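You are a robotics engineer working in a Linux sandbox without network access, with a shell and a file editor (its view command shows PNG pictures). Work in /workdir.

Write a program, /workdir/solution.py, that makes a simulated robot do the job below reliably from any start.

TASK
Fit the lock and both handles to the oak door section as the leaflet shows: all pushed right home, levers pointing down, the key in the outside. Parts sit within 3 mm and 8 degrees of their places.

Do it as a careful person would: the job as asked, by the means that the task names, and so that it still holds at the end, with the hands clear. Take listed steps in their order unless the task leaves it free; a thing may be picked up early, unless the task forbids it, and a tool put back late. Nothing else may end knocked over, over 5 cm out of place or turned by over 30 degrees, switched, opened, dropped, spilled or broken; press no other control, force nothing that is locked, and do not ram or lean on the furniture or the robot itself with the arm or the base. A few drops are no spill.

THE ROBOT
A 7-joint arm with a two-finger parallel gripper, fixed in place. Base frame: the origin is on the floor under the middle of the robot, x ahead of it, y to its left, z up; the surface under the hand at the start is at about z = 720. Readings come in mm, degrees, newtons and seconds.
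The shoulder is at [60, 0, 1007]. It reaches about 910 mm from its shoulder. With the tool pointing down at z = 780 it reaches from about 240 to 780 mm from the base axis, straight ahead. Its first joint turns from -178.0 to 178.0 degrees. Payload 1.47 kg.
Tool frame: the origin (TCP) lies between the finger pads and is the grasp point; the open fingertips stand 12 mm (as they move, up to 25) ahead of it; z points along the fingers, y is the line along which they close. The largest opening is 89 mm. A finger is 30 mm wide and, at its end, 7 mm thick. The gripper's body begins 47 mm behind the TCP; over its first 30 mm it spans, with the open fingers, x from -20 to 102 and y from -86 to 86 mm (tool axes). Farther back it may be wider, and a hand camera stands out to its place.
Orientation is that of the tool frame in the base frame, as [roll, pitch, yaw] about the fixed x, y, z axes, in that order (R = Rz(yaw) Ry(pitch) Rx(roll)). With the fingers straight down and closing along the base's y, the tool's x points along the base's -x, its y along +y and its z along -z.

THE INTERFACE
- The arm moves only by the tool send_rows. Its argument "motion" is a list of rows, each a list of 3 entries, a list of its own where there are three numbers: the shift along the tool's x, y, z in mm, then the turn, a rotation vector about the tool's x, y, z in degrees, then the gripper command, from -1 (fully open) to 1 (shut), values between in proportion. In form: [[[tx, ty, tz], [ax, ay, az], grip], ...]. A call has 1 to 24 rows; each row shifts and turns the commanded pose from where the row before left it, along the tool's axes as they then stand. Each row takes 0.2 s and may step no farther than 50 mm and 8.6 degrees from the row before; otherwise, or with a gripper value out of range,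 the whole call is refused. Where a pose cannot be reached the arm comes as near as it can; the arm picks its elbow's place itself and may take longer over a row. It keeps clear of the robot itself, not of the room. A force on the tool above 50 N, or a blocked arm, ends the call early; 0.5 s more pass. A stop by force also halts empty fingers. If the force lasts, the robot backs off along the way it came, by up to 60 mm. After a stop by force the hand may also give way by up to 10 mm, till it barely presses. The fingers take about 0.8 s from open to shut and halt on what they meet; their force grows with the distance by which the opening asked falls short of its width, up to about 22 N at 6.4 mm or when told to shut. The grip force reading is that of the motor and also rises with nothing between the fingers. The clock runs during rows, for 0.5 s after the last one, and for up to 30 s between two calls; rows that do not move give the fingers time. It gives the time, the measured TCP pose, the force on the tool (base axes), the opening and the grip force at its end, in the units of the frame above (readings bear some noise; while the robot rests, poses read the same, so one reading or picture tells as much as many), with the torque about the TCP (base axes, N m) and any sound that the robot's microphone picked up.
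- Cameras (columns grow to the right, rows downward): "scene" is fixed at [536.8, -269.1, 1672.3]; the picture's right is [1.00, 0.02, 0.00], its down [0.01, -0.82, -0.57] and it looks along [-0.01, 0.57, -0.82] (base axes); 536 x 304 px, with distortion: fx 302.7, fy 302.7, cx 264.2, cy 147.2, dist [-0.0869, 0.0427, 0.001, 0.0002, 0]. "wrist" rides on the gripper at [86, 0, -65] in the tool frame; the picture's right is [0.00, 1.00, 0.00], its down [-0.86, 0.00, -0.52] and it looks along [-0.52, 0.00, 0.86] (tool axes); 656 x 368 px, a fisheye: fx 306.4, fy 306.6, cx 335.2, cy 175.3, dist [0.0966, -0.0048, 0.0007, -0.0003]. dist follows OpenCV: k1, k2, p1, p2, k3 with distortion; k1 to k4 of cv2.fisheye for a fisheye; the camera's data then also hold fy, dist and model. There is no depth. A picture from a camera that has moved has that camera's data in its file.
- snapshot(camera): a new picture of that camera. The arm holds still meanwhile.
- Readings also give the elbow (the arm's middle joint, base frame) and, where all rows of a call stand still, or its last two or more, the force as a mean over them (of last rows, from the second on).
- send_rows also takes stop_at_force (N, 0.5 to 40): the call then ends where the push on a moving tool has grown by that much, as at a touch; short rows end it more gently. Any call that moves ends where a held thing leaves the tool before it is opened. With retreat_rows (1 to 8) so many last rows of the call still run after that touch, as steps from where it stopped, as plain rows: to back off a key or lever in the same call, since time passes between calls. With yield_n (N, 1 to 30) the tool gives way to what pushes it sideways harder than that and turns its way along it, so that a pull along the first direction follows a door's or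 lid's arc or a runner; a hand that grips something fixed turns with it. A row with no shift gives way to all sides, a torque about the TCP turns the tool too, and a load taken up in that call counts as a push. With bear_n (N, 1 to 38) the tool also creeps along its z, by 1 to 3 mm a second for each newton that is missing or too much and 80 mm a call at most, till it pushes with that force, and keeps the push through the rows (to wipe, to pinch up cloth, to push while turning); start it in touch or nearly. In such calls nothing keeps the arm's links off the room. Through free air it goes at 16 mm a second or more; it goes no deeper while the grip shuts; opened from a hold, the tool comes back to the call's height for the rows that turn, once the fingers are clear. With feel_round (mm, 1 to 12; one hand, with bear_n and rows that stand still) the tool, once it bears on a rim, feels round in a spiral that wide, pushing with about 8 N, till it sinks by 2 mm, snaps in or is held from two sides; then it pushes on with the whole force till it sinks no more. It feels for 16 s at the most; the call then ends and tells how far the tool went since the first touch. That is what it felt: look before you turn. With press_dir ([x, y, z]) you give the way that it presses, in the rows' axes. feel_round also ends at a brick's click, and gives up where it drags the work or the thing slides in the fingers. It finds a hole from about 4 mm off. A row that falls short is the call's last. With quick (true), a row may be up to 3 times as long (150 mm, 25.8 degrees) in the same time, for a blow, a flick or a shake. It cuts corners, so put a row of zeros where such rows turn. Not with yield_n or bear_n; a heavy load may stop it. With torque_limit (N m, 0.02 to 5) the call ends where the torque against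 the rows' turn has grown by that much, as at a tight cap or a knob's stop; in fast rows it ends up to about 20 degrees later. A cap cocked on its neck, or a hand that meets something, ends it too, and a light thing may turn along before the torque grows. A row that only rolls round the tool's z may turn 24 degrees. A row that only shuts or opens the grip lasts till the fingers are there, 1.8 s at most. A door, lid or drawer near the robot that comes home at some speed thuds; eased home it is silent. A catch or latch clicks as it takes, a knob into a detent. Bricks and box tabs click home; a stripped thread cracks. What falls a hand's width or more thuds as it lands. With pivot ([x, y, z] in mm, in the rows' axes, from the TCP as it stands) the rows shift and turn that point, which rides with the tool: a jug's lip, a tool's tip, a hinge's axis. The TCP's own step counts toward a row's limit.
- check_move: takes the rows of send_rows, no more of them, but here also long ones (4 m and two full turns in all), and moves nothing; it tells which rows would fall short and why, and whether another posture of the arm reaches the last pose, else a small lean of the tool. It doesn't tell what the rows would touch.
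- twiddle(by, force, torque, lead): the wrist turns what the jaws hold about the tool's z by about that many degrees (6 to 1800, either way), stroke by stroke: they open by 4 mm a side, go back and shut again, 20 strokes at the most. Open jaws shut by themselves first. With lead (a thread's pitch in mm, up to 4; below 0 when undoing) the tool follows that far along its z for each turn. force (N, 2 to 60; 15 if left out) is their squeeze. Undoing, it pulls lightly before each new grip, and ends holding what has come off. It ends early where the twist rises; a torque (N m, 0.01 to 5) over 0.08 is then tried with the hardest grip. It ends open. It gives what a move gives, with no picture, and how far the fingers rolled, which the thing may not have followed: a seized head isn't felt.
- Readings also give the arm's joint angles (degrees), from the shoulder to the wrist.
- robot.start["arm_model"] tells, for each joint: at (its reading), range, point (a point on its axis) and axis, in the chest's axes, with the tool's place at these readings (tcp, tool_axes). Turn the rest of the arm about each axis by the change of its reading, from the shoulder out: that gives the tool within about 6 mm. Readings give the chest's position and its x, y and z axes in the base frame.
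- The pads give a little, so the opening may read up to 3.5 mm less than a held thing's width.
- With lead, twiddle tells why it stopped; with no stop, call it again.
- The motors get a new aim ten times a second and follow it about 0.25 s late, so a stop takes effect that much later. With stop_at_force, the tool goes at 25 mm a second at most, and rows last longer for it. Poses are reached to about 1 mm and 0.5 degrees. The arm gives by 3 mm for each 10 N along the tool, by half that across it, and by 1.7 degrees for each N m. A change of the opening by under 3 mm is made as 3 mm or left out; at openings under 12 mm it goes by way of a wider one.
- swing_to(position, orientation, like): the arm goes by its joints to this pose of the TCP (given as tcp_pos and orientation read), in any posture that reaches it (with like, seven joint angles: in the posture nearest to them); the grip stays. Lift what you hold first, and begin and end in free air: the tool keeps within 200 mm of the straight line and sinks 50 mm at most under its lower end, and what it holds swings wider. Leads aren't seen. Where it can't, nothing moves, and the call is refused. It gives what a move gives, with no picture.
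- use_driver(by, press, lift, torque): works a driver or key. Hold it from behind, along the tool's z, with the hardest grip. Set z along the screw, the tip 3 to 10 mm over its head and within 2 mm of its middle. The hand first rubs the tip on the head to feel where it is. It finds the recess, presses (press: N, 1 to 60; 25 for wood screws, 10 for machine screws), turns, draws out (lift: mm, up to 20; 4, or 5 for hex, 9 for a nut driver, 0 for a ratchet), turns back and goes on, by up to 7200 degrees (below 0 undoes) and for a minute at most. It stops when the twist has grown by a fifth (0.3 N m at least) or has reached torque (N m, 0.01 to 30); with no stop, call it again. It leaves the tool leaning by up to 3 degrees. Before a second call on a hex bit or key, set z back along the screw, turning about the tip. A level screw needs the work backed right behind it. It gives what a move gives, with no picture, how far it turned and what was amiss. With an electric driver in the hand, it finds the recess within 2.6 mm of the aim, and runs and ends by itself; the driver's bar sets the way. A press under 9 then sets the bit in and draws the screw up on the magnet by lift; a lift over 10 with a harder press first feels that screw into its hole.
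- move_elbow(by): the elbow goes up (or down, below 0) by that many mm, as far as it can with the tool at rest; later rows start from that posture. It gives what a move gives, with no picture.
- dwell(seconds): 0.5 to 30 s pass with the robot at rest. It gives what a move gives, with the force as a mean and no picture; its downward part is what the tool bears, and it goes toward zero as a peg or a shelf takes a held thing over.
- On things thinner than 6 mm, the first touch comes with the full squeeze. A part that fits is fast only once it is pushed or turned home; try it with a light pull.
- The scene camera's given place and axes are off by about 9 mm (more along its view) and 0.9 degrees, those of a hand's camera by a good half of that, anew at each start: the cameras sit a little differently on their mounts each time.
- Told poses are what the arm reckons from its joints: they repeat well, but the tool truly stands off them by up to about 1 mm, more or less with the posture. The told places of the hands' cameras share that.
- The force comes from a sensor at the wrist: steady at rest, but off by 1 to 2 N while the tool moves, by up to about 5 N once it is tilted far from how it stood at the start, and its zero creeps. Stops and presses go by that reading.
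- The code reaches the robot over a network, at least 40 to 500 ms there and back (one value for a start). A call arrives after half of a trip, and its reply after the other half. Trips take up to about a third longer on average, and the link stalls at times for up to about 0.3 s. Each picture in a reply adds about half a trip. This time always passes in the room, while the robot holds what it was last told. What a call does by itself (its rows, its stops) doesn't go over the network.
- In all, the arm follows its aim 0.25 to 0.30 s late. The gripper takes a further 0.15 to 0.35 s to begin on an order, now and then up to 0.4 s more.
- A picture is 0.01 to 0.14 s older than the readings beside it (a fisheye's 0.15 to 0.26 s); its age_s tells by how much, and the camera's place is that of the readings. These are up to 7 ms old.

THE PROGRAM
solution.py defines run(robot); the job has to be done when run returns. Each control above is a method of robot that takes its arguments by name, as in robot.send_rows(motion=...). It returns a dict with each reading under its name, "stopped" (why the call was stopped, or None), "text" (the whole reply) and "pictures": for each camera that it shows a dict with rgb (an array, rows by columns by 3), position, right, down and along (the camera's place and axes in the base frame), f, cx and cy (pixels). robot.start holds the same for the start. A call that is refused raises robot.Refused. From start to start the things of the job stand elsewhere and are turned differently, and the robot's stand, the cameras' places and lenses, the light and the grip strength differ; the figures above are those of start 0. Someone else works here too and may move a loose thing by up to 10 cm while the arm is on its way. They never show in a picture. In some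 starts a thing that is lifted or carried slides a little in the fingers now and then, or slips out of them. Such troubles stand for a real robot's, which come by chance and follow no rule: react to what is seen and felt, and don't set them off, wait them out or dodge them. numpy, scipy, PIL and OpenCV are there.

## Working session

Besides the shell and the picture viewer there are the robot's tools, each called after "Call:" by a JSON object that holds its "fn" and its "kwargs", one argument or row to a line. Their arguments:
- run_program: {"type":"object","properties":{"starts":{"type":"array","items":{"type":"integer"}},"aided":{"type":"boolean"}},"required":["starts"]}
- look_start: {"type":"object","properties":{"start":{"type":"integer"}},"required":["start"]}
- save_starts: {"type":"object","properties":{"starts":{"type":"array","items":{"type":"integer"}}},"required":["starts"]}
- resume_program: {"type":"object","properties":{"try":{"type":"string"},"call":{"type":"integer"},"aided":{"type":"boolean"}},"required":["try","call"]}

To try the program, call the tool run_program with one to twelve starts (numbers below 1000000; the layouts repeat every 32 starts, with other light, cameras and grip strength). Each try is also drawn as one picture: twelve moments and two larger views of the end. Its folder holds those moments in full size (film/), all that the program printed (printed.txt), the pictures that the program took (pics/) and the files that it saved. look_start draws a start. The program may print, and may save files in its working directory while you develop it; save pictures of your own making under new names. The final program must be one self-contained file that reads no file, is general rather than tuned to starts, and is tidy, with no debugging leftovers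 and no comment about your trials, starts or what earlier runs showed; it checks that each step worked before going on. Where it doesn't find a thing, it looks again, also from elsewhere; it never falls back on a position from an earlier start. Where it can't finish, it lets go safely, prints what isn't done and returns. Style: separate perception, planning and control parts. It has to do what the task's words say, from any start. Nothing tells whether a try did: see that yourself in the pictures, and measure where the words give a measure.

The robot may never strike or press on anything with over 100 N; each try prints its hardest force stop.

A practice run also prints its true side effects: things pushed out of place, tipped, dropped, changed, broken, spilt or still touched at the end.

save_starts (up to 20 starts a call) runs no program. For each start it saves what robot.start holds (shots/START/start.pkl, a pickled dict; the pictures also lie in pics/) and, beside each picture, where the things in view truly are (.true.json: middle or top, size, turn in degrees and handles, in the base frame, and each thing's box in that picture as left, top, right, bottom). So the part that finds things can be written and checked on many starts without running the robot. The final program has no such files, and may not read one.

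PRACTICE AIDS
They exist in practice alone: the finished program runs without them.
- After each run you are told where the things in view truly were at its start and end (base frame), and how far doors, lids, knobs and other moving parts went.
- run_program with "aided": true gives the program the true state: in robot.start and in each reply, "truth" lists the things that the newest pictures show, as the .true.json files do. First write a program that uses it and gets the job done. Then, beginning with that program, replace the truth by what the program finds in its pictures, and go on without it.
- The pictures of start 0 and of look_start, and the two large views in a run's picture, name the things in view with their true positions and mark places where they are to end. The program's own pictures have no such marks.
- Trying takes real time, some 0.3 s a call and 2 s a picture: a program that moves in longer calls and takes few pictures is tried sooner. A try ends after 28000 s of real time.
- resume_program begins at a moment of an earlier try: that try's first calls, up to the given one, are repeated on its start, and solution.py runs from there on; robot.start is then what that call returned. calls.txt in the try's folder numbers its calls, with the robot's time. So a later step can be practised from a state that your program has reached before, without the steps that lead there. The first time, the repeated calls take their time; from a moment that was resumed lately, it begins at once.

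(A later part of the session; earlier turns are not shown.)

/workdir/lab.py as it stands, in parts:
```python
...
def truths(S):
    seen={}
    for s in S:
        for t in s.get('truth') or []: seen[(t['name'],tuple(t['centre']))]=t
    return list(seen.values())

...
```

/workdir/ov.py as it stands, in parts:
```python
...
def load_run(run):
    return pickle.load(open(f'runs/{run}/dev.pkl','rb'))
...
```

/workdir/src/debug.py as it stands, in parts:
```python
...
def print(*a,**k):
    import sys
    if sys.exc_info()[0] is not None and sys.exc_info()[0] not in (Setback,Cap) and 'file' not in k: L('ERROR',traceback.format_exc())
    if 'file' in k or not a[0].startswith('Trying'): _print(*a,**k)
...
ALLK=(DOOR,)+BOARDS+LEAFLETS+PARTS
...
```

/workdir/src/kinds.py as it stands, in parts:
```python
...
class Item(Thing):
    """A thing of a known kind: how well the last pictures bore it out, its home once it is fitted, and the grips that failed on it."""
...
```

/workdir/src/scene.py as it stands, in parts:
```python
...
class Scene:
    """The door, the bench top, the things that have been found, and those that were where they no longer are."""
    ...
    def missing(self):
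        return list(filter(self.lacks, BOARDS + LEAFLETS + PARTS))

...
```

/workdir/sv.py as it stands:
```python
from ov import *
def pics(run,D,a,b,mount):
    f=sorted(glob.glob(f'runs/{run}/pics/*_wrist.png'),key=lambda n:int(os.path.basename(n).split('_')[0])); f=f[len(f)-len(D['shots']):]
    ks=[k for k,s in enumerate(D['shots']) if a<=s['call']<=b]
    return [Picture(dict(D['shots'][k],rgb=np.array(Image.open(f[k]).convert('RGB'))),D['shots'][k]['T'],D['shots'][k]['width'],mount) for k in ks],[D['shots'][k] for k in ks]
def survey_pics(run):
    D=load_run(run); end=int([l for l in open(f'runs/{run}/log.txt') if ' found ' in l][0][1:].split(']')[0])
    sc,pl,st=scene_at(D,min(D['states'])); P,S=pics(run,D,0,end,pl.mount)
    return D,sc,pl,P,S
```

Call:
{"fn": "run_program", "kwargs": {
  "starts": [22,23,24,25,26,27,28,29,30,31,44,49],
  "aided": true
}}

```text
start 22: the program ran to its end; ended at 100 s after 47 calls; force stops 0; side effects: none; picture: runs/046_start22/film.png
truly, at the start (base frame, mm): sash lock middle [231.0, 585.0, 763.0], turned -46.0 degrees; square spindle middle [772.0, 106.0, 747.0], turned -47.0 degrees; lock cylinder middle [724.0, 48.0, 751.0], turned -47.0 degrees; lever rose middle [176.0, 336.0, 745.0], turned 32.0 degrees; keyhole plate middle [394.0, 461.0, 754.0], turned -51.0 degrees; steel lever middle [416.0, 374.0, 740.0], turned -110.0 degrees; lever rose middle [551.0, 460.0, 745.0], turned -86.0 degrees; keyhole plate middle [652.0, 96.0, 754.0], turned -47.0 degrees; steel lever middle [486.0, 120.0, 737.0], turned 51.0 degrees; door key middle [661.0, 5.0, 747.0], turned -47.0 degrees
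truly, at the end (base frame, mm): sash lock middle [231.0, 585.0, 763.0], turned -46.0 degrees; square spindle middle [772.0, 106.0, 747.0], turned -47.0 degrees; lock cylinder middle [724.0, 48.0, 751.0], turned -47.0 degrees; lever rose middle [176.0, 336.0, 745.0], turned 32.0 degrees; keyhole plate middle [394.0, 461.0, 754.0], turned -51.0 degrees; steel lever middle [416.0, 374.0, 740.0], turned -110.0 degrees; lever rose middle [551.0, 460.0, 745.0], turned -86.0 degrees; keyhole plate middle [652.0, 96.0, 754.0], turned -47.0 degrees; steel lever middle [486.0, 120.0, 737.0], turned 51.0 degrees; door key middle [661.0, 5.0, 747.0], turned -47.0 degrees; lock board middle [350.0, 484.0, 752.0], turned -51.0 degrees
All parts are fitted and home.

start 23: the program ran to its end; ended at 101 s after 45 calls; force stops 0; side effects: none; picture: runs/046_start23/film.png
truly, at the start (base frame, mm): sash lock middle [266.0, 634.0, 772.0], turned 140.0 degrees; square spindle middle [695.0, 236.0, 747.0], turned -48.0 degrees; lock cylinder middle [647.0, 178.0, 751.0], turned -48.0 degrees; lever rose middle [271.0, 428.0, 731.0], turned 150.0 degrees; keyhole plate middle [269.0, 566.0, 754.0], turned -40.0 degrees; steel lever middle [271.0, 357.0, 729.0], turned 132.0 degrees; lever rose middle [532.0, 261.0, 745.0], turned 163.0 degrees; keyhole plate middle [575.0, 228.0, 754.0], turned -48.0 degrees; steel lever middle [461.0, 235.0, 740.0], turned -174.0 degrees; door key middle [583.0, 137.0, 747.0], turned -48.0 degrees
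truly, at the end (base frame, mm): sash lock middle [266.0, 634.0, 772.0], turned 140.0 degrees; square spindle middle [695.0, 236.0, 747.0], turned -48.0 degrees; lock cylinder middle [647.0, 178.0, 751.0], turned -48.0 degrees; lever rose middle [271.0, 428.0, 731.0], turned 150.0 degrees; keyhole plate middle [269.0, 566.0, 754.0], turned -40.0 degrees; steel lever middle [271.0, 357.0, 729.0], turned 132.0 degrees; lever rose middle [532.0, 261.0, 745.0], turned 163.0 degrees; keyhole plate middle [575.0, 228.0, 754.0], turned -48.0 degrees; steel lever middle [461.0, 235.0, 740.0], turned -174.0 degrees; door key middle [583.0, 137.0, 747.0], turned -48.0 degrees; lock board middle [222.0, 580.0, 752.0], turned -40.0 degrees; leaflet middle [780.0, 392.0, 853.0], turned -44.0 degrees
All parts are fitted and home.

start 24: the program ran to its end; ended at 104 s after 48 calls; force stops 0; side effects: none; picture: runs/046_start24/film.png
truly, at the start (base frame, mm): sash lock middle [280.0, 684.0, 772.0], turned -28.0 degrees; square spindle middle [684.0, 236.0, 747.0], turned -36.0 degrees; lock cylinder middle [648.0, 170.0, 751.0], turned -36.0 degrees; lever rose middle [437.0, 311.0, 745.0], turned 114.0 degrees; keyhole plate middle [292.0, 599.0, 754.0], turned -40.0 degrees; steel lever middle [285.0, 459.0, 739.0], turned 58.0 degrees; lever rose middle [521.0, 45.0, 754.0], turned 46.0 degrees; keyhole plate middle [567.0, 204.0, 754.0], turned -36.0 degrees; steel lever middle [335.0, 191.0, 729.0], turned 13.0 degrees; door key middle [593.0, 117.0, 747.0], turned -36.0 degrees
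truly, at the end (base frame, mm): sash lock middle [280.0, 684.0, 772.0], turned -28.0 degrees; square spindle middle [684.0, 236.0, 747.0], turned -36.0 degrees; lock cylinder middle [648.0, 170.0, 751.0], turned -36.0 degrees; lever rose middle [437.0, 311.0, 745.0], turned 114.0 degrees; keyhole plate middle [292.0, 599.0, 754.0], turned -40.0 degrees; steel lever middle [285.0, 459.0, 739.0], turned 58.0 degrees; lever rose middle [521.0, 45.0, 754.0], turned 46.0 degrees; keyhole plate middle [567.0, 204.0, 754.0], turned -36.0 degrees; steel lever middle [335.0, 191.0, 729.0], turned 13.0 degrees; door key middle [593.0, 117.0, 747.0], turned -36.0 degrees; lock board middle [245.0, 613.0, 752.0], turned -40.0 degrees
All parts are fitted and home.

start 25: the program ran to its end; ended at 111 s after 48 calls; force stops 0; side effects: none; picture: runs/046_start25/film.png
truly, at the start (base frame, mm): sash lock middle [409.0, 196.0, 772.0], turned 106.0 degrees; square spindle middle [559.0, -497.0, 747.0], turned -88.0 degrees; lock cylinder middle [484.0, -509.0, 751.0], turned -88.0 degrees; lever rose middle [640.0, 88.0, 745.0], turned -128.0 degrees; keyhole plate middle [453.0, 67.0, 754.0], turned -90.0 degrees; steel lever middle [279.0, -43.0, 729.0], turned 107.0 degrees; lever rose middle [430.0, -342.0, 731.0], turned -58.0 degrees; keyhole plate middle [461.0, -425.0, 754.0], turned -88.0 degrees; steel lever middle [380.0, -324.0, 734.0], turned -175.0 degrees; door key middle [409.0, -499.0, 747.0], turned -88.0 degrees
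truly, at the end (base frame, mm): sash lock middle [409.0, 196.0, 772.0], turned 106.0 degrees; square spindle middle [559.0, -497.0, 747.0], turned -88.0 degrees; lock cylinder middle [484.0, -509.0, 751.0], turned -88.0 degrees; lever rose middle [640.0, 88.0, 745.0], turned -128.0 degrees; keyhole plate middle [453.0, 67.0, 754.0], turned -90.0 degrees; steel lever middle [279.0, -43.0, 729.0], turned 107.0 degrees; lever rose middle [430.0, -342.0, 731.0], turned -58.0 degrees; keyhole plate middle [461.0, -425.0, 754.0], turned -88.0 degrees; steel lever middle [380.0, -324.0, 734.0], turned -175.0 degrees; door key middle [409.0, -499.0, 747.0], turned -88.0 degrees; lock board middle [433.0, 112.0, 752.0], turned -90.0 degrees; leaflet middle [727.0, -381.0, 853.0], turned -91.0 degrees
All parts are fitted and home.

start 26: the program ran to its end; ended at 103 s after 44 calls; force stops 0; side effects: none; picture: runs/046_start26/film.png
truly, at the start (base frame, mm): sash lock middle [147.0, 680.0, 731.0], turned 141.0 degrees; square spindle middle [760.0, 237.0, 747.0], turned -45.0 degrees; lock cylinder middle [714.0, 177.0, 751.0], turned -45.0 degrees; lever rose middle [447.0, 576.0, 745.0], turned -145.0 degrees; keyhole plate middle [301.0, 562.0, 754.0], turned -45.0 degrees; steel lever middle [246.0, 393.0, 729.0], turned 125.0 degrees; lever rose middle [531.0, 265.0, 745.0], turned -29.0 degrees; keyhole plate middle [640.0, 223.0, 754.0], turned -45.0 degrees; steel lever middle [413.0, 155.0, 712.0], turned 150.0 degrees; door key middle [652.0, 132.0, 747.0], turned -45.0 degrees; lock board middle [255.0, 580.0, 752.0], turned -45.0 degrees
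truly, at the end (base frame, mm): sash lock middle [147.0, 680.0, 731.0], turned 141.0 degrees; square spindle middle [760.0, 237.0, 747.0], turned -45.0 degrees; lock cylinder middle [714.0, 177.0, 751.0], turned -45.0 degrees; lever rose middle [447.0, 576.0, 745.0], turned -145.0 degrees; keyhole plate middle [301.0, 562.0, 754.0], turned -45.0 degrees; steel lever middle [246.0, 393.0, 729.0], turned 125.0 degrees; lever rose middle [531.0, 265.0, 745.0], turned -29.0 degrees; keyhole plate middle [640.0, 223.0, 754.0], turned -45.0 degrees; steel lever middle [413.0, 155.0, 712.0], turned 150.0 degrees; door key middle [652.0, 132.0, 747.0], turned -45.0 degrees; lock board middle [255.0, 580.0, 752.0], turned -45.0 degrees; leaflet middle [823.0, 405.0, 853.0], turned -45.0 degrees; cylinder board middle [658.0, 177.0, 752.0], turned -45.0 degrees
All parts are fitted and home.

start 27: the program ran to its end; ended at 93 s after 46 calls; force stops 0; side effects: none; picture: runs/046_start27/film.png
truly, at the start (base frame, mm): sash lock middle [186.0, 634.0, 772.0], turned -41.0 degrees; square spindle middle [702.0, 185.0, 747.0], turned -50.0 degrees; lock cylinder middle [650.0, 129.0, 751.0], turned -50.0 degrees; lever rose middle [213.0, 472.0, 754.0], turned -43.0 degrees; keyhole plate middle [251.0, 563.0, 754.0], turned -41.0 degrees; steel lever middle [273.0, 363.0, 729.0], turned -169.0 degrees; lever rose middle [741.0, 81.0, 745.0], turned -2.0 degrees; keyhole plate middle [581.0, 181.0, 754.0], turned -50.0 degrees; steel lever middle [425.0, 201.0, 731.0], turned 144.0 degrees; door key middle [585.0, 90.0, 747.0], turned -50.0 degrees
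truly, at the end (base frame, mm): sash lock middle [186.0, 634.0, 772.0], turned -41.0 degrees; square spindle middle [702.0, 185.0, 747.0], turned -50.0 degrees; lock cylinder middle [650.0, 129.0, 751.0], turned -50.0 degrees; lever rose middle [213.0, 472.0, 754.0], turned -43.0 degrees; keyhole plate middle [251.0, 563.0, 754.0], turned -41.0 degrees; steel lever middle [273.0, 363.0, 729.0], turned -169.0 degrees; lever rose middle [741.0, 81.0, 745.0], turned -2.0 degrees; keyhole plate middle [581.0, 181.0, 754.0], turned -50.0 degrees; steel lever middle [425.0, 201.0, 731.0], turned 144.0 degrees; door key middle [585.0, 90.0, 747.0], turned -50.0 degrees; lock board middle [204.0, 578.0, 752.0], turned -41.0 degrees; leaflet middle [786.0, 367.0, 853.0], turned -46.0 degrees
All parts are fitted and home.

start 28: the program ran to its end; ended at 92 s after 47 calls; force stops 0; side effects: none; picture: runs/046_start28/film.png
truly, at the start (base frame, mm): sash lock middle [187.0, 760.0, 772.0], turned -46.0 degrees; square spindle middle [680.0, 239.0, 747.0], turned -46.0 degrees; lock cylinder middle [633.0, 180.0, 751.0], turned -46.0 degrees; lever rose middle [235.0, 583.0, 745.0], turned 91.0 degrees; keyhole plate middle [245.0, 685.0, 754.0], turned -46.0 degrees; steel lever middle [108.0, 524.0, 734.0], turned -152.0 degrees; lever rose middle [415.0, 92.0, 745.0], turned -87.0 degrees; keyhole plate middle [560.0, 228.0, 754.0], turned -46.0 degrees; steel lever middle [438.0, 205.0, 729.0], turned 160.0 degrees; door key middle [570.0, 137.0, 747.0], turned -46.0 degrees
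truly, at the end (base frame, mm): sash lock middle [187.0, 760.0, 772.0], turned -46.0 degrees; square spindle middle [680.0, 239.0, 747.0], turned -46.0 degrees; lock cylinder middle [633.0, 180.0, 751.0], turned -46.0 degrees; lever rose middle [235.0, 583.0, 745.0], turned 91.0 degrees; keyhole plate middle [245.0, 685.0, 754.0], turned -46.0 degrees; steel lever middle [108.0, 524.0, 734.0], turned -152.0 degrees; lever rose middle [415.0, 92.0, 745.0], turned -87.0 degrees; keyhole plate middle [560.0, 228.0, 754.0], turned -46.0 degrees; steel lever middle [438.0, 205.0, 729.0], turned 160.0 degrees; door key middle [570.0, 137.0, 747.0], turned -46.0 degrees; lock board middle [200.0, 703.0, 752.0], turned -46.0 degrees; leaflet middle [711.0, 452.0, 853.0], turned -45.0 degrees
All parts are fitted and home.

start 29: the program ran to its end; ended at 112 s after 46 calls; force stops 0; side effects: none; picture: runs/046_start29/film.png
truly, at the start (base frame, mm): sash lock middle [337.0, 576.0, 772.0], turned 124.0 degrees; square spindle middle [707.0, 146.0, 747.0], turned -43.0 degrees; lock cylinder middle [663.0, 84.0, 751.0], turned -43.0 degrees; lever rose middle [418.0, 534.0, 754.0], turned -120.0 degrees; keyhole plate middle [362.0, 512.0, 754.0], turned -55.0 degrees; steel lever middle [206.0, 359.0, 729.0], turned -56.0 degrees; lever rose middle [579.0, -27.0, 754.0], turned -129.0 degrees; keyhole plate middle [588.0, 128.0, 754.0], turned -43.0 degrees; steel lever middle [392.0, 89.0, 729.0], turned 9.0 degrees; door key middle [603.0, 38.0, 747.0], turned -43.0 degrees
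truly, at the end (base frame, mm): sash lock middle [337.0, 576.0, 772.0], turned 124.0 degrees; square spindle middle [707.0, 146.0, 747.0], turned -43.0 degrees; lock cylinder middle [663.0, 84.0, 751.0], turned -43.0 degrees; lever rose middle [418.0, 534.0, 754.0], turned -120.0 degrees; keyhole plate middle [362.0, 512.0, 754.0], turned -55.0 degrees; steel lever middle [206.0, 359.0, 729.0], turned -56.0 degrees; lever rose middle [579.0, -27.0, 754.0], turned -129.0 degrees; keyhole plate middle [588.0, 128.0, 754.0], turned -43.0 degrees; steel lever middle [392.0, 89.0, 729.0], turned 9.0 degrees; door key middle [603.0, 38.0, 747.0], turned -43.0 degrees; lock board middle [320.0, 537.0, 752.0], turned -55.0 degrees; leaflet middle [768.0, 324.0, 853.0], turned -48.0 degrees
All parts are fitted and home.

start 30: the program ran to its end; ended at 96 s after 45 calls; force stops 0; side effects: none; picture: runs/046_start30/film.png
truly, at the start (base frame, mm): sash lock middle [156.0, 617.0, 763.0], turned 137.0 degrees; square spindle middle [694.0, 186.0, 747.0], turned -48.0 degrees; lock cylinder middle [644.0, 129.0, 751.0], turned -48.0 degrees; lever rose middle [386.0, 472.0, 745.0], turned -73.0 degrees; keyhole plate middle [297.0, 515.0, 754.0], turned -48.0 degrees; steel lever middle [217.0, 418.0, 791.0], turned 132.0 degrees; lever rose middle [495.0, 143.0, 754.0], turned -163.0 degrees; keyhole plate middle [573.0, 179.0, 754.0], turned -48.0 degrees; steel lever middle [435.0, 202.0, 729.0], turned -46.0 degrees; door key middle [580.0, 88.0, 747.0], turned -48.0 degrees; lock board middle [252.0, 535.0, 752.0], turned -48.0 degrees
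truly, at the end (base frame, mm): sash lock middle [156.0, 617.0, 763.0], turned 137.0 degrees; square spindle middle [694.0, 186.0, 747.0], turned -48.0 degrees; lock cylinder middle [644.0, 129.0, 751.0], turned -48.0 degrees; lever rose middle [386.0, 472.0, 745.0], turned -73.0 degrees; keyhole plate middle [297.0, 515.0, 754.0], turned -48.0 degrees; steel lever middle [217.0, 418.0, 791.0], turned 132.0 degrees; lever rose middle [495.0, 143.0, 754.0], turned -163.0 degrees; keyhole plate middle [573.0, 179.0, 754.0], turned -48.0 degrees; steel lever middle [435.0, 202.0, 729.0], turned -46.0 degrees; door key middle [580.0, 88.0, 747.0], turned -48.0 degrees; lock board middle [252.0, 535.0, 752.0], turned -48.0 degrees
All parts are fitted and home.

start 31: the program ran to its end; ended at 107 s after 51 calls; force stops 0; side effects: none; picture: runs/046_start31/film.png
truly, at the start (base frame, mm): sash lock middle [441.0, 715.0, 763.0], turned -102.0 degrees; square spindle middle [753.0, 230.0, 747.0], turned -33.0 degrees; lock cylinder middle [721.0, 161.0, 751.0], turned -33.0 degrees; lever rose middle [358.0, 607.0, 754.0], turned -41.0 degrees; keyhole plate middle [311.0, 558.0, 754.0], turned -28.0 degrees; steel lever middle [268.0, 439.0, 791.0], turned 152.0 degrees; lever rose middle [477.0, 225.0, 745.0], turned -14.0 degrees; keyhole plate middle [639.0, 191.0, 754.0], turned -33.0 degrees; steel lever middle [556.0, 96.0, 791.0], turned -33.0 degrees; door key middle [670.0, 105.0, 747.0], turned -33.0 degrees
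truly, at the end (base frame, mm): sash lock middle [441.0, 715.0, 763.0], turned -102.0 degrees; square spindle middle [753.0, 230.0, 747.0], turned -33.0 degrees; lock cylinder middle [721.0, 161.0, 751.0], turned -33.0 degrees; lever rose middle [358.0, 607.0, 754.0], turned -41.0 degrees; keyhole plate middle [311.0, 558.0, 754.0], turned -28.0 degrees; steel lever middle [268.0, 439.0, 791.0], turned 152.0 degrees; lever rose middle [477.0, 225.0, 745.0], turned -14.0 degrees; steel lever middle [556.0, 96.0, 791.0], turned -33.0 degrees; lock board middle [262.0, 561.0, 752.0], turned -28.0 degrees; leaflet middle [823.0, 405.0, 853.0], turned -45.0 degrees
All parts are fitted and home.

start 44: the program ran to its end; ended at 99 s after 49 calls; force stops 0; side effects: none; picture: runs/046_start44/film.png
truly, at the start (base frame, mm): sash lock middle [277.0, 649.0, 772.0], turned -62.0 degrees; square spindle middle [702.0, 159.0, 747.0], turned -46.0 degrees; lock cylinder middle [654.0, 100.0, 751.0], turned -46.0 degrees; lever rose middle [365.0, 526.0, 745.0], turned -68.0 degrees; keyhole plate middle [312.0, 560.0, 754.0], turned -62.0 degrees; steel lever middle [262.0, 416.0, 730.0], turned 176.0 degrees; lever rose middle [448.0, -4.0, 745.0], turned -121.0 degrees; keyhole plate middle [581.0, 148.0, 754.0], turned -46.0 degrees; steel lever middle [359.0, 119.0, 729.0], turned 18.0 degrees; door key middle [592.0, 57.0, 747.0], turned -46.0 degrees; cylinder board middle [598.0, 101.0, 752.0], turned -46.0 degrees
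truly, at the end (base frame, mm): sash lock middle [277.0, 649.0, 772.0], turned -62.0 degrees; square spindle middle [702.0, 159.0, 747.0], turned -46.0 degrees; lock cylinder middle [654.0, 100.0, 751.0], turned -46.0 degrees; lever rose middle [365.0, 526.0, 745.0], turned -68.0 degrees; keyhole plate middle [312.0, 560.0, 754.0], turned -62.0 degrees; steel lever middle [262.0, 416.0, 730.0], turned 176.0 degrees; lever rose middle [448.0, -4.0, 745.0], turned -121.0 degrees; keyhole plate middle [581.0, 148.0, 754.0], turned -46.0 degrees; steel lever middle [359.0, 119.0, 729.0], turned 18.0 degrees; door key middle [592.0, 57.0, 747.0], turned -46.0 degrees; lock board middle [274.0, 591.0, 752.0], turned -62.0 degrees; leaflet middle [748.0, 355.0, 853.0], turned -46.0 degrees
All parts are fitted and home.

start 49: the program ran to its end; ended at 97 s after 47 calls; force stops 0; side effects: none; picture: runs/046_start49/film.png
truly, at the start (base frame, mm): sash lock middle [301.0, 591.0, 772.0], turned -50.0 degrees; square spindle middle [802.0, 164.0, 747.0], turned -44.0 degrees; lock cylinder middle [757.0, 103.0, 751.0], turned -44.0 degrees; lever rose middle [505.0, 505.0, 745.0], turned -72.0 degrees; keyhole plate middle [369.0, 582.0, 754.0], turned -48.0 degrees; steel lever middle [331.0, 346.0, 736.0], turned 58.0 degrees; lever rose middle [642.0, 99.0, 754.0], turned 66.0 degrees; keyhole plate middle [682.0, 148.0, 754.0], turned -44.0 degrees; steel lever middle [515.0, 194.0, 729.0], turned -31.0 degrees; door key middle [696.0, 58.0, 747.0], turned -44.0 degrees
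truly, at the end (base frame, mm): sash lock middle [301.0, 591.0, 772.0], turned -50.0 degrees; square spindle middle [802.0, 164.0, 747.0], turned -44.0 degrees; lock cylinder middle [757.0, 103.0, 751.0], turned -44.0 degrees; lever rose middle [505.0, 505.0, 745.0], turned -72.0 degrees; keyhole plate middle [369.0, 582.0, 754.0], turned -48.0 degrees; steel lever middle [331.0, 346.0, 736.0], turned 58.0 degrees; keyhole plate middle [682.0, 148.0, 754.0], turned -44.0 degrees; steel lever middle [515.0, 194.0, 729.0], turned -31.0 degrees; lock board middle [324.0, 602.0, 752.0], turned -48.0 degrees; leaflet middle [839.0, 403.0, 853.0], turned -46.0 degrees
All parts are fitted and home.
```

```bash
cd /workdir; cat > se.py <<'E'
# survey results against the truth
from sv import *
for d in sorted(glob.glob(f'runs/{sys.argv[1]}_start*')):
    D=load_run(d[5:]); S=D['shots']; end=int([l for l in open(d+'/log.txt') if 'survey' in l][0][1:].split(']')[0]); S=[s for s in S if s['call']<=end]
    TR=truths(S); items=[]
    for kk,T,su,h in S[-1]['state']['items']: i=Item(ALLK[kk],T); i.support=su; items.append(i)
    sc=Scene(); sc.items=items
    print(d[14:],' '.join(f"{i.kind.name[:4]}{i.support*100:.0f}"+(f"(e{err(i,TR):.0f})" if err(i,TR)>6 else '') for i in items),'MISSING',[k.name for k in sc.missing()])
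E
python3 se.py 046; grep -c ERROR runs/046*/log.txt | grep -v :0; tail -qn1 runs/046*/log.txt | head -3
```

```text
22 door70 cyli69 lock67 leaf69 leaf67 keyh66 cyli65 spin68 key75 keyh68 lock74 leve55 leve52 rose52 rose51 MISSING []
23 door69 cyli65 lock56 leaf72 leaf72 keyh51 cyli61 spin65 key74 keyh54 lock76 leve53 leve41 rose61 rose58 MISSING []
24 door79 cyli73 lock62 leaf76 leaf69 keyh70 cyli69 spin72 key80 keyh70 lock75 leve57 leve55 rose64 rose51 MISSING []
25 door74 cyli67 lock67 leaf65 leaf63 keyh49 cyli61 spin69 key74 keyh64 lock72 leve52 leve45 rose74 rose50 MISSING []
26 door74 lock70 cyli69 leaf72 leaf58 keyh66 keyh67 cyli72 spin65 key77 lock60 leve50 leve39(e24) rose58 rose54 MISSING []
27 door57 cyli61 lock46 leaf70 leaf69 keyh57 cyli61 spin64 key73 keyh52 lock67 leve50 leve47 rose55 rose46 MISSING []
28 door69 cyli66 lock52 leaf66 leaf63 keyh57 cyli67 spin65 key73 keyh56 lock62 leve48 leve47 rose47 rose47 MISSING []
29 door59 cyli62 lock46 leaf71 leaf65 keyh56 cyli62 spin64 key73 keyh56 lock66 leve44 leve44 rose56 MISSING ['rose']
30 door64 cyli58 lock56 leaf69 leaf62 keyh54 cyli57 spin63 key69 leve45(e10) keyh53 lock65 leve44 rose48(e13) MISSING ['rose']
31 door72 lock66 cyli66 leaf74 leaf69 leve56 keyh68 leve61 keyh67 cyli69 spin67 key76 lock68 rose50 rose58 MISSING []
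44 door72 cyli67 lock53 leaf74(e6) leaf70 keyh62 cyli71 spin70 key77 keyh61 lock67 leve59 leve50 rose59 rose57 MISSING []
49 door75 cyli69 lock58 leaf72 leaf69 keyh63 cyli71 spin70 key74 keyh68 lock80 leve54 leve51 rose56 rose54 MISSING []
[47] END clock 100 cpu 110 wall 639
[45] END clock 101 cpu 113 wall 671
[47] END clock 104 cpu 106 wall 636
```

```bash
cd /workdir && ls && wc -l src/*.py && ls runs | tail -20
```

```text
a.png
bad1.pkl
bad2.pkl
bak
build.py
cal0.pkl
cal1.pkl
corr0.npy
dev.py
door0.npy
ds1.pkl
ds2.pkl
e1.py
e2.py
e3.py
e4.py
ed.py
fin.py
lab.py
lg
lv
mont.py
mount0.npy
mv.py
o1.txt
o2.txt
old
ov.png
ov.py
oz.py
p1.py
pics
pm.py
rect.py
rt.py
runs
se.py
shots
show.py
sm
solution.py
src
start0
sv.py
t1.py
t10.py
t11.py
t12.py
t13.py
t2.py
t20.py
t21.py
t22.py
t23.py
t24.py
t25.py
t26.py
t27.py
t28.py
t29.py
t3.py
t30.py
t31.py
t32.py
t33.py
t34.py
t35.py
t36.py
t37.py
t38.py
t39.py
t4.py
t40.py
t41.py
t42.py
t43.py
t44.py
t45.py
t46.py
t47.py
t48.py
t49.py
t5.py
t50.py
t51.py
t52.py
t53.py
t54.py
t55.py
t56.py
t57.py
t58.py
t59.py
t6.py
t60.py
t61.py
t7.py
t8.py
t9.py
tt.py
v
x20.py
x21.py
x22.py
x23.py
x24.py
x25.py
x26.py
x27.py
xdrop.py
xraw.py
   106 src/arm.py
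   177 src/cam.py
   120 src/debug.py
   115 src/fit.py
    82 src/geo.py
   147 src/grips.py
   413 src/job.py
    60 src/kin.py
    80 src/kinds.py
   158 src/models.py
   493 src/plan.py
   418 src/scene.py
   193 src/shape.py
  2562 total
045_start14
045_start15
045_start16
045_start17
045_start18
045_start19
045_start20
045_start21
046_start22
046_start23
046_start24
046_start25
046_start26
046_start27
046_start28
046_start29
046_start30
046_start31
046_start44
046_start49
```

```bash
cd /workdir && cat src/job.py
```

```text
# =============================================================================
# Control: the job
# =============================================================================

TOUCH = 4.0                         # N
PUSHES = 10, 10, 16, 25             # N, for a part that stays out
MOST_FEEDS = 9
MOST_MOVES = 90
MOST_SEARCHES = 4                   # of the whole bench, for one part
MOST_TRIES = 14                     # at moving one part


class Job:
    """Finds the parts, and fits them one by one."""

    def __init__(self, robot):
        self.arm, self.scene, self.load, self.searches = Arm(robot), Scene(), None, 0
        self.nudged, self.troubles = Counter(), (Setback, robot.Refused, ValueError)
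        self.planner = Planner(Kinematics(robot.start), self.arm.mount, self.scene)

    # ---- going and looking ----

    def travel(self, goal):
        """Go to the goal by a free way; whether there is one."""
        load = self.load and (self.load.part.shape, self.load.held)
        obstacles = self.planner.obstacles(self.load and self.load.part)
        if self.planner.gap(self.arm.tool, self.arm.width, obstacles, 0, load) < 0:
            self.arm.slide(raised(self.arm.tool, 40 * Z), 4, TOUCH)
        legs = self.planner.route(self.arm.tool, self.arm.q, goal, self.arm.width, obstacles, load)
        for leg in legs or ():
            start = self.arm.tool
            if not self.arm.go(leg):
                self.arm.slide(in_steps(self.arm.tool, start, 25, 5)[0], 3, 2 * TOUCH)
                self.arm.slide(raised(self.arm.tool, APPROACH * Z), 4, 2 * TOUCH)
                self.feel_load()
                raise Setback("the arm was stopped on its way")
        self.feel_load()
        return legs is not None

    def go_to(self, goal):
        if not self.travel(goal):
            raise Setback("there is no free way")

    def rise(self, height):
        """Take the tool up to this height over the bench, if it is lower and there is a way."""
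        if (rise := self.scene.height + height - self.arm.tool[2, 3]) > 0:
            self.travel(raised(self.arm.tool, rise * Z))

    def look_from(self, poses):
        return [self.arm.picture() for T in poses if self.travel(T)]

    def survey(self):
        """Find the door, set the camera's place by it, and find all else."""
        pictures = []
        for views, spots in self.planner.door_searches():
            pictures += self.look_from(views)
            if self.scene.find_door(spots, pictures):
                break
        else:
            raise Setback("the door section is not to be seen")
        pictures += self.look_from(self.planner.bench_views(0))
        self.scene.calibrate(pictures)
        self.scene.find_missing(pictures, self.scene.door.centre, BENCH_RADIUS)
        self.scene.calibrate(pictures + self.look_from(self.planner.door_views((-1, 1))))

    def search(self, pictures=()):
        """Look for what is missing: round the place where it was lost, or else over the whole bench, each time from other places."""
        lost = list(self.scene.lost)
        self.searches = 0 if lost else self.searches + 1
        centre, radius = (np.r_[lost[0].centre[:2], self.scene.height], 250) if lost else (self.scene.door.centre, BENCH_RADIUS)
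        at_door = self.scene.door.distance(centre[None], 160) < 160
        pictures = [*pictures, *self.look_from(self.planner.wide_views(centre) if lost else self.planner.bench_views(self.searches))]
        close = self.look_from(self.planner.door_views((-1, 1))) if at_door else []
        self.rise(330)
        self.scene.review(pictures + close, centre, radius)
        if not lost:
            self.scene.map_bench(pictures)
        for item in lost if close else ():
            self.scene.find_hanging(item, close)
        self.scene.find_missing(pictures + close, centre, radius, tumbled=True)
        self.scene.lost = []
        if close and self.scene.inspect(close):
            self.make_good((-1, 1))

    def examine(self, thing, count):
        """Look closely at this thing and its neighbours, and more widely for any that are gone."""
        pictures = self.look_from(self.planner.views_round(thing, count))
        self.scene.review(pictures, thing.centre, 130)
        if self.scene.lost:
            self.search(pictures)
            raise Setback("something is not where it was")
        return pictures

    # ---- holding ----

    def feel_load(self):
        """Tell by the opening whether the load is still between the pads as it was."""
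        if self.load and not self.load.in_doubt and abs(self.arm.width - self.load.contact.width) > 3.5:
            self.arm.rest(5)
            self.load.in_doubt = True
        if self.load and self.arm.width < 1.2:
            part, self.load, part.T = self.load.part, None, self.arm.tool @ self.load.held
            part.home = self.planner.entered(part)
            self.scene.forget(part)
            self.arm.open_to(12)
            raise Setback(f"the {part.kind.name} slipped from the fingers")

    def watch_load(self):
        """Take a picture, and see in it how the load sits in the fingers."""
        self.feel_load()
        picture, part = self.arm.picture(), self.load.part
        self.load.see(picture.in_tool_frame(self.scene.without(part)))
        part.T = picture.tool @ self.load.held
        return picture

    def trust_load(self, site):
        """A load whose pose is in doubt goes nowhere but onto the bench."""
        if self.load.in_doubt and site.base is not None:
            raise Setback(f"the {self.load.part.kind.name} has moved far in the fingers")

    def held_grip(self):
        return Grip(self.load.contact, inv(self.load.held), 0.0, self.load.exact)

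    def pick(self, part, move):
        take, grip = move.take, move.grip
        self.arm.open_to(take.opening)
        self.go_to(raised(take.tool, APPROACH * take.away))
        try:
            for gap, step in ((20, 4), (0, 1.0)):
                if not self.scene.confirm(part, self.arm.picture()):
                    raise Setback(f"the {part.kind.name} is not where it was")
                goal = raised(part.T @ grip.tool, gap * take.away)
                if not self.arm.slide(goal, step, TOUCH) and gap_between(self.arm.tool, goal)[0] > 2.5:
                    raise Setback(f"the hand met something on its way to the {part.kind.name}")
            self.scene.confirm(part, self.arm.picture())
            load = Load(part, grip, self.arm.tool)
            self.arm.open_to(0)
            if abs(self.arm.width - grip.width) > 2.5:
                raise Setback(f"the fingers did not close right on the {part.kind.name}")
            load.see(self.arm.picture().in_tool_frame(self.scene.without(part)))
            if not self.arm.slide(raised(self.arm.tool, take.lift), 4, 14) and self.arm.rest(5) > 1.2:
                raise Setback(f"the {part.kind.name} does not come up")
        except Setback:
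            part.failed.append(grip)
            self.let_go(take)
            raise
        self.load = load
        self.watch_load()

    def let_go(self, stance):
        self.load = None
        self.arm.open_to(stance.opening)
        self.arm.slide(raised(self.arm.tool, 12 * stance.away), 3)
        self.arm.slide(raised(self.arm.tool, (APPROACH - 12) * stance.away), 12)

    def park(self):
        """Put the load away, and make good whatever it has pushed out of place."""
        self.watch_load()
        move = self.planner.parking(self.load.part, self.held_grip(), self.load.in_doubt)
        with contextlib.suppress(Setback):
            if move is not None:
                self.put(move)
        if self.load:
            self.set_down()
        if self.scene.fitted():
            self.make_good((-1, 1))

    def set_down(self):
        """Lower the load onto a free spot of the bench, however it comes to lie."""
        part = self.load.part
        any(self.travel(T) for T in self.planner.over_free_spots(part, self.load.held))
        height = apply(self.arm.tool @ self.load.held, part.shape.outline)[:, 2].min() - self.scene.height
        self.arm.slide(raised(self.arm.tool, -(height + 10) * Z), 1.5, TOUCH)
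        part.T = self.arm.tool @ self.load.held
        self.let_go(Stance(self.arm.tool, Z, self.arm.width + 12, 0))

    def nudge(self, part):
        """Push or drag the part to where the fingers have room; each time it goes another way."""
        self.nudged[part.kind] += 1
        pushes, drags = ([(*nudge, on_top) for nudge in itertools.islice(self.planner.nudges(part, on_top), 2)] for on_top in (False, True))
        if not (nudges := pushes[:1] + drags[:1] + pushes[1:] + drags[1:]):
            raise Setback(f"there is no way to get at the {part.kind.name}")
        start, shove, on_top = nudges[(self.nudged[part.kind] - 1) % len(nudges)]
        self.arm.open_to(0)
        self.go_to(raised(start, APPROACH * Z))
        if self.arm.slide(raised(start, 4 * on_top * Z), 3, TOUCH):
            if on_top:
                self.arm.press(raised(start, -14 * Z), 9 if part.kind is LOCK else 4)
            before = self.arm.tool
            self.arm.slide(raised(self.arm.goal, shove - on_top * (2.7 if part.kind is LOCK else 1.3) * Z), 2, 12)
            part.T = raised(part.T, (self.arm.tool - before)[:3, 3] * (1, 1, 0) - 6 * (not on_top) * unit(shove))
        self.arm.slide(raised(self.arm.tool, APPROACH * Z), 8)

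    def make_room(self, part):
        """Move the part, or one that is in its way, into the open."""
        for thing in [part, *self.scene.neighbours(part, 25)] if len(part.failed) < 3 else ():
            if self.planner.clearing(thing) and thing is not part:
                self.examine(thing, 3)
            if move := self.planner.clearing(thing):
                self.pick(thing, move)
                return self.park()
        part.failed.clear()
        if not self.scene.in_holder(part):
            self.nudge(part)

    # ---- putting in ----

    def sound(self, site):
        """Touch the door's top with the load's leading end, which tells its height better than a picture."""
        load, touches = self.load, []
        for resting, point in self.planner.soundings(load.part.kind, site):
            if not touches:
                self.go_to(raised(resting, 16 * Z) @ inv(load.held))
                self.watch_load()
                self.trust_load(site)
            self.arm.slide(raised(resting, 3 * Z) @ inv(load.held), 2, TOUCH)
            touches.append((self.arm.touch_down(8, 0.6), point))
            self.arm.slide(raised(self.arm.tool, 8 * Z), 4)
        self.arm.slide(raised(self.arm.tool, -30 * site.way), 10)
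        load.touches, load.in_doubt = touches, load.in_doubt or any(tool is None for tool, _ in touches)
        self.trust_load(site)

    def aim(self, site):
        """Look at the load and the site; where the load has to go, by the arm's own reckoning."""
        picture, load = self.watch_load(), self.load
        told = picture.tool
        target = told @ inv(self.scene.register(picture, site.base)) @ self.scene.target(load.part, site, picture)
        if load.touches and site.sideways:
            heights = [apply(inv(self.scene.door.T) @ tool @ load.held, point)[2] for tool, point in load.touches]
            roll = np.degrees((heights[0] - heights[-1]) / (2 * FITTINGS[load.part.kind].pegs or 1))
            target = nudged(target, site.way, 0, np.mean(heights) - (target - site.T)[2, 3], roll)
            load.in_doubt |= abs(np.mean(heights)) > 5
        self.trust_load(site)
        return target

    def approach(self, site):
        """Bring the load right before its site; where it has to go."""
        for _ in range(4):
            self.trust_load(site)
            if site.sideways:
                self.sound(site)
            self.go_to(raised(site.T, -(site.depth + 24) * site.way) @ inv(self.load.held))
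            self.lead(self.aim(site), site, site.depth + 5, 4)
            target = self.aim(site)
            if self.load.touches or not site.sideways:
                return target
            self.lead(target, site, site.depth + 24, 4, None)
        raise Setback(f"the {self.load.part.kind.name} doesn't stay put in the fingers")

    def short_of(self, target, site):
        return (target - self.arm.tool @ self.load.held)[:3, 3] @ site.way

    def lead(self, target, site, short, step, force=TOUCH):
        """Lead the load to this far short of the target; how far short it comes to be."""
        self.arm.slide(raised(target, -short * site.way) @ inv(self.load.held), step, force)
        return self.short_of(target, site)

    def feed(self, target, site, short, end):
        """Lead the load on from this far short of the target, slowly at first; how far short it comes to be."""
        for goal, step in ((max(end, short - 12), 0.6), (end, 1.2)):
            if short > goal and (short := self.lead(target, site, goal, step)) > goal + 1:
                break
        return short

    def work_in(self, site, end, enough):
        """Lead the load in; how far short it comes to be. A lead-in moves it as it pushes; on a rim it feels round."""
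        aim, short = self.approach(site), site.depth + 5
        offset, feels = np.zeros(3), itertools.cycle(FEELS)
        feel = next(feels)
        for _ in range(MOST_FEEDS if site.depth else 1):
            target = nudged(raised(aim, offset), site.way, *feel)
            self.lead(target, site, short, 1.0, None)
            unloaded = self.arm.force
            short = self.feed(target, site, short, end)
            if enough <= short < 15 and FITTINGS[self.load.part.kind].pegs:
                self.arm.feel_in(site.way, 2, 10)
                return self.short_of(target, site)
            if short < enough:
                break
            push = self.arm.force - unloaded
            sideways = push - (push @ site.way) * site.way
            if np.linalg.norm(sideways) > 0.6 and np.linalg.norm(offset + 0.6 * unit(sideways)) < 3:
                offset = offset + 0.6 * unit(sideways)
            else:
                feel = next(feels)
            short = self.lead(target, site, short + 2.5, 1.5, None)
            self.watch_load()
            if self.load.in_doubt:
                break
        return short

    def put(self, move):
        """Bring the load to its site, and let it go once it is borne there; whether that worked.

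        The spindle slides more easily than the first lever goes on, so that lever is pressed home while it bears on it.
        """
        site, part = move.site, self.load.part
        end, enough = (move.leave.short, FITTINGS[part.kind].most_short + 1.5) if site.home is not None else (-1.5, 3) if site.base else (-6, 12)
        lever = part.kind is LEVER and site.home is not None
        first_lever = lever and self.scene.unfitted(LEVER) == 2
        for _ in range(2):
            short = self.work_in(site, 15, 17) if first_lever else self.work_in(site, end, enough)
            if first_lever and short < 17 and self.arm.touch_down(6, 2) is not None or lever and short < enough:
                self.arm.press(raised(self.arm.tool, (short - end + 3) * (site.way + 0.04 * first_lever * Z)), 10)
                short = self.short_of(site.T, site)
            if short < enough and (not site.sideways or self.arm.touch_down(6, 1.5) is not None):
                self.feel_load()
                self.scene.place(part, site, max(short, 0))
                self.let_go(move.leave)
                return True
            self.arm.slide(raised(self.arm.tool, (self.short_of(site.T, site) - site.depth - 24) * site.way), 3)
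        return False

    def push(self, part, way, force):
        """Push a part that is in the door towards its home, with the fingers."""
        opening, above, start, end = self.planner.pushing(part, way)
        self.arm.open_to(opening)
        self.go_to(above)
        picture = self.arm.picture()
        bias = picture.tool.copy() @ inv(self.scene.register(picture, self.scene.door))
        if self.arm.slide(bias @ start, 4, TOUCH):
            self.arm.press(bias @ end, force)
            part.T = self.scene.home_of(part)
            self.arm.slide(bias @ raised(end, -10 * way), 5)
        self.arm.slide(raised(self.arm.tool, APPROACH * Z), 15)

    def make_good(self, sides):
        """Look at the door from these sides, and push home whatever stands out; whether all is home."""
        pushes = Counter()
        while proud := self.scene.inspect(self.look_from(self.planner.door_views(sides))):
            carriers = [part for part in proud if part.kind.through]        # other parts ride on these
            if any(pushes[part] == len(PUSHES) for part in proud):
                return False
            for part in carriers or proud:
                self.push(part, self.scene.way_home(part), PUSHES[pushes[part]])
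                pushes[part] += 1
            sides = (-1, 1)
        return True

    def advance(self, part, in_doubt):
        """Move the part once: into the door, or to where it can be taken better."""
        if not self.scene.reconsider(part, self.examine(part, 3), in_doubt):
            raise Setback(f"what was taken for a {part.kind.name} is another part")
        move = self.planner.next_move(part) if len(part.failed) < 3 else None
        if move is None:
            self.make_room(part)
            raise Setback(f"the fingers had no room at the {part.kind.name}")
        if move.site.base in self.scene.of(*BOARDS):
            self.examine(Thing(part.shape, move.site.T), 2)
        self.pick(part, move)
        move = self.planner.carry_on(part, self.held_grip(), move)
        if move is None:
            return self.park()
        if not self.put(move):
            raise Setback(f"the {part.kind.name} does not go in")
        if part.home is not None:
            self.push(part, move.site.way, 10)
            self.make_good(self.scene.sides_of(move.site.way) if part.kind.anchor is None else (-1, 1))

    def next_step(self):
        """The kinds of part that the first unfinished step still needs."""
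        return next(filter(None, ([kind for kind in kinds if self.scene.unfitted(kind)] for kinds in STEPS)), [])

    def assemble(self):
        """Work through the steps, going back to one that has come undone; whether all is home in the end."""
        tries, setbacks = Counter(), Counter()
        for _ in range(MOST_MOVES):
            kinds = self.next_step()
            loose = [part for part in self.scene.of(*kinds) if part.home is None and tries[part.kind] < MOST_TRIES * len(part.kind.homes)]
            part = min(loose, key=lambda part: (setbacks[part], not self.scene.at_door(part), kinds.index(part.kind)), default=None)
            searches = MOST_SEARCHES if any(map(self.scene.lacks, kinds)) and not part else 2 * bool(kinds)
            try:
                if self.load:
                    self.park()
                elif self.scene.lost or self.scene.missing() and self.searches < searches:
                    self.search()
                elif part:
                    tries[part.kind] += 1
                    self.advance(part, setbacks[part] > 0)
                elif kinds or setbacks[None, 0] >= 3:
                    break
                elif self.make_good((-1, 1)) and not self.next_step():
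                    return True
                else:
                    raise Setback("not all parts are home")
            except self.troubles as trouble:
                print(f"Trying again: {trouble}.")
                setbacks[part or (None, len(kinds))] += 1
        return False

    def withdraw(self):
        """Leave nothing in the hand, and the hand clear."""
        with contextlib.suppress(*self.troubles):
            if self.load:
                self.set_down()
            self.rise(330)

    def run(self):
        done = False
        try:
            self.survey()
            done = self.assemble()
        except self.troubles as trouble:
            print(f"Giving up: {trouble}.")
        finally:
            self.withdraw()
            undone = [kind.name for kinds in STEPS for kind in kinds for _ in range(self.scene.unfitted(kind))]
            print("All parts are fitted and home." if done else
                  f"Not fitted: {', '.join(undone)}." if undone else "Not all parts could be pushed right home.")


def run(robot):
    Job(robot).run()
```

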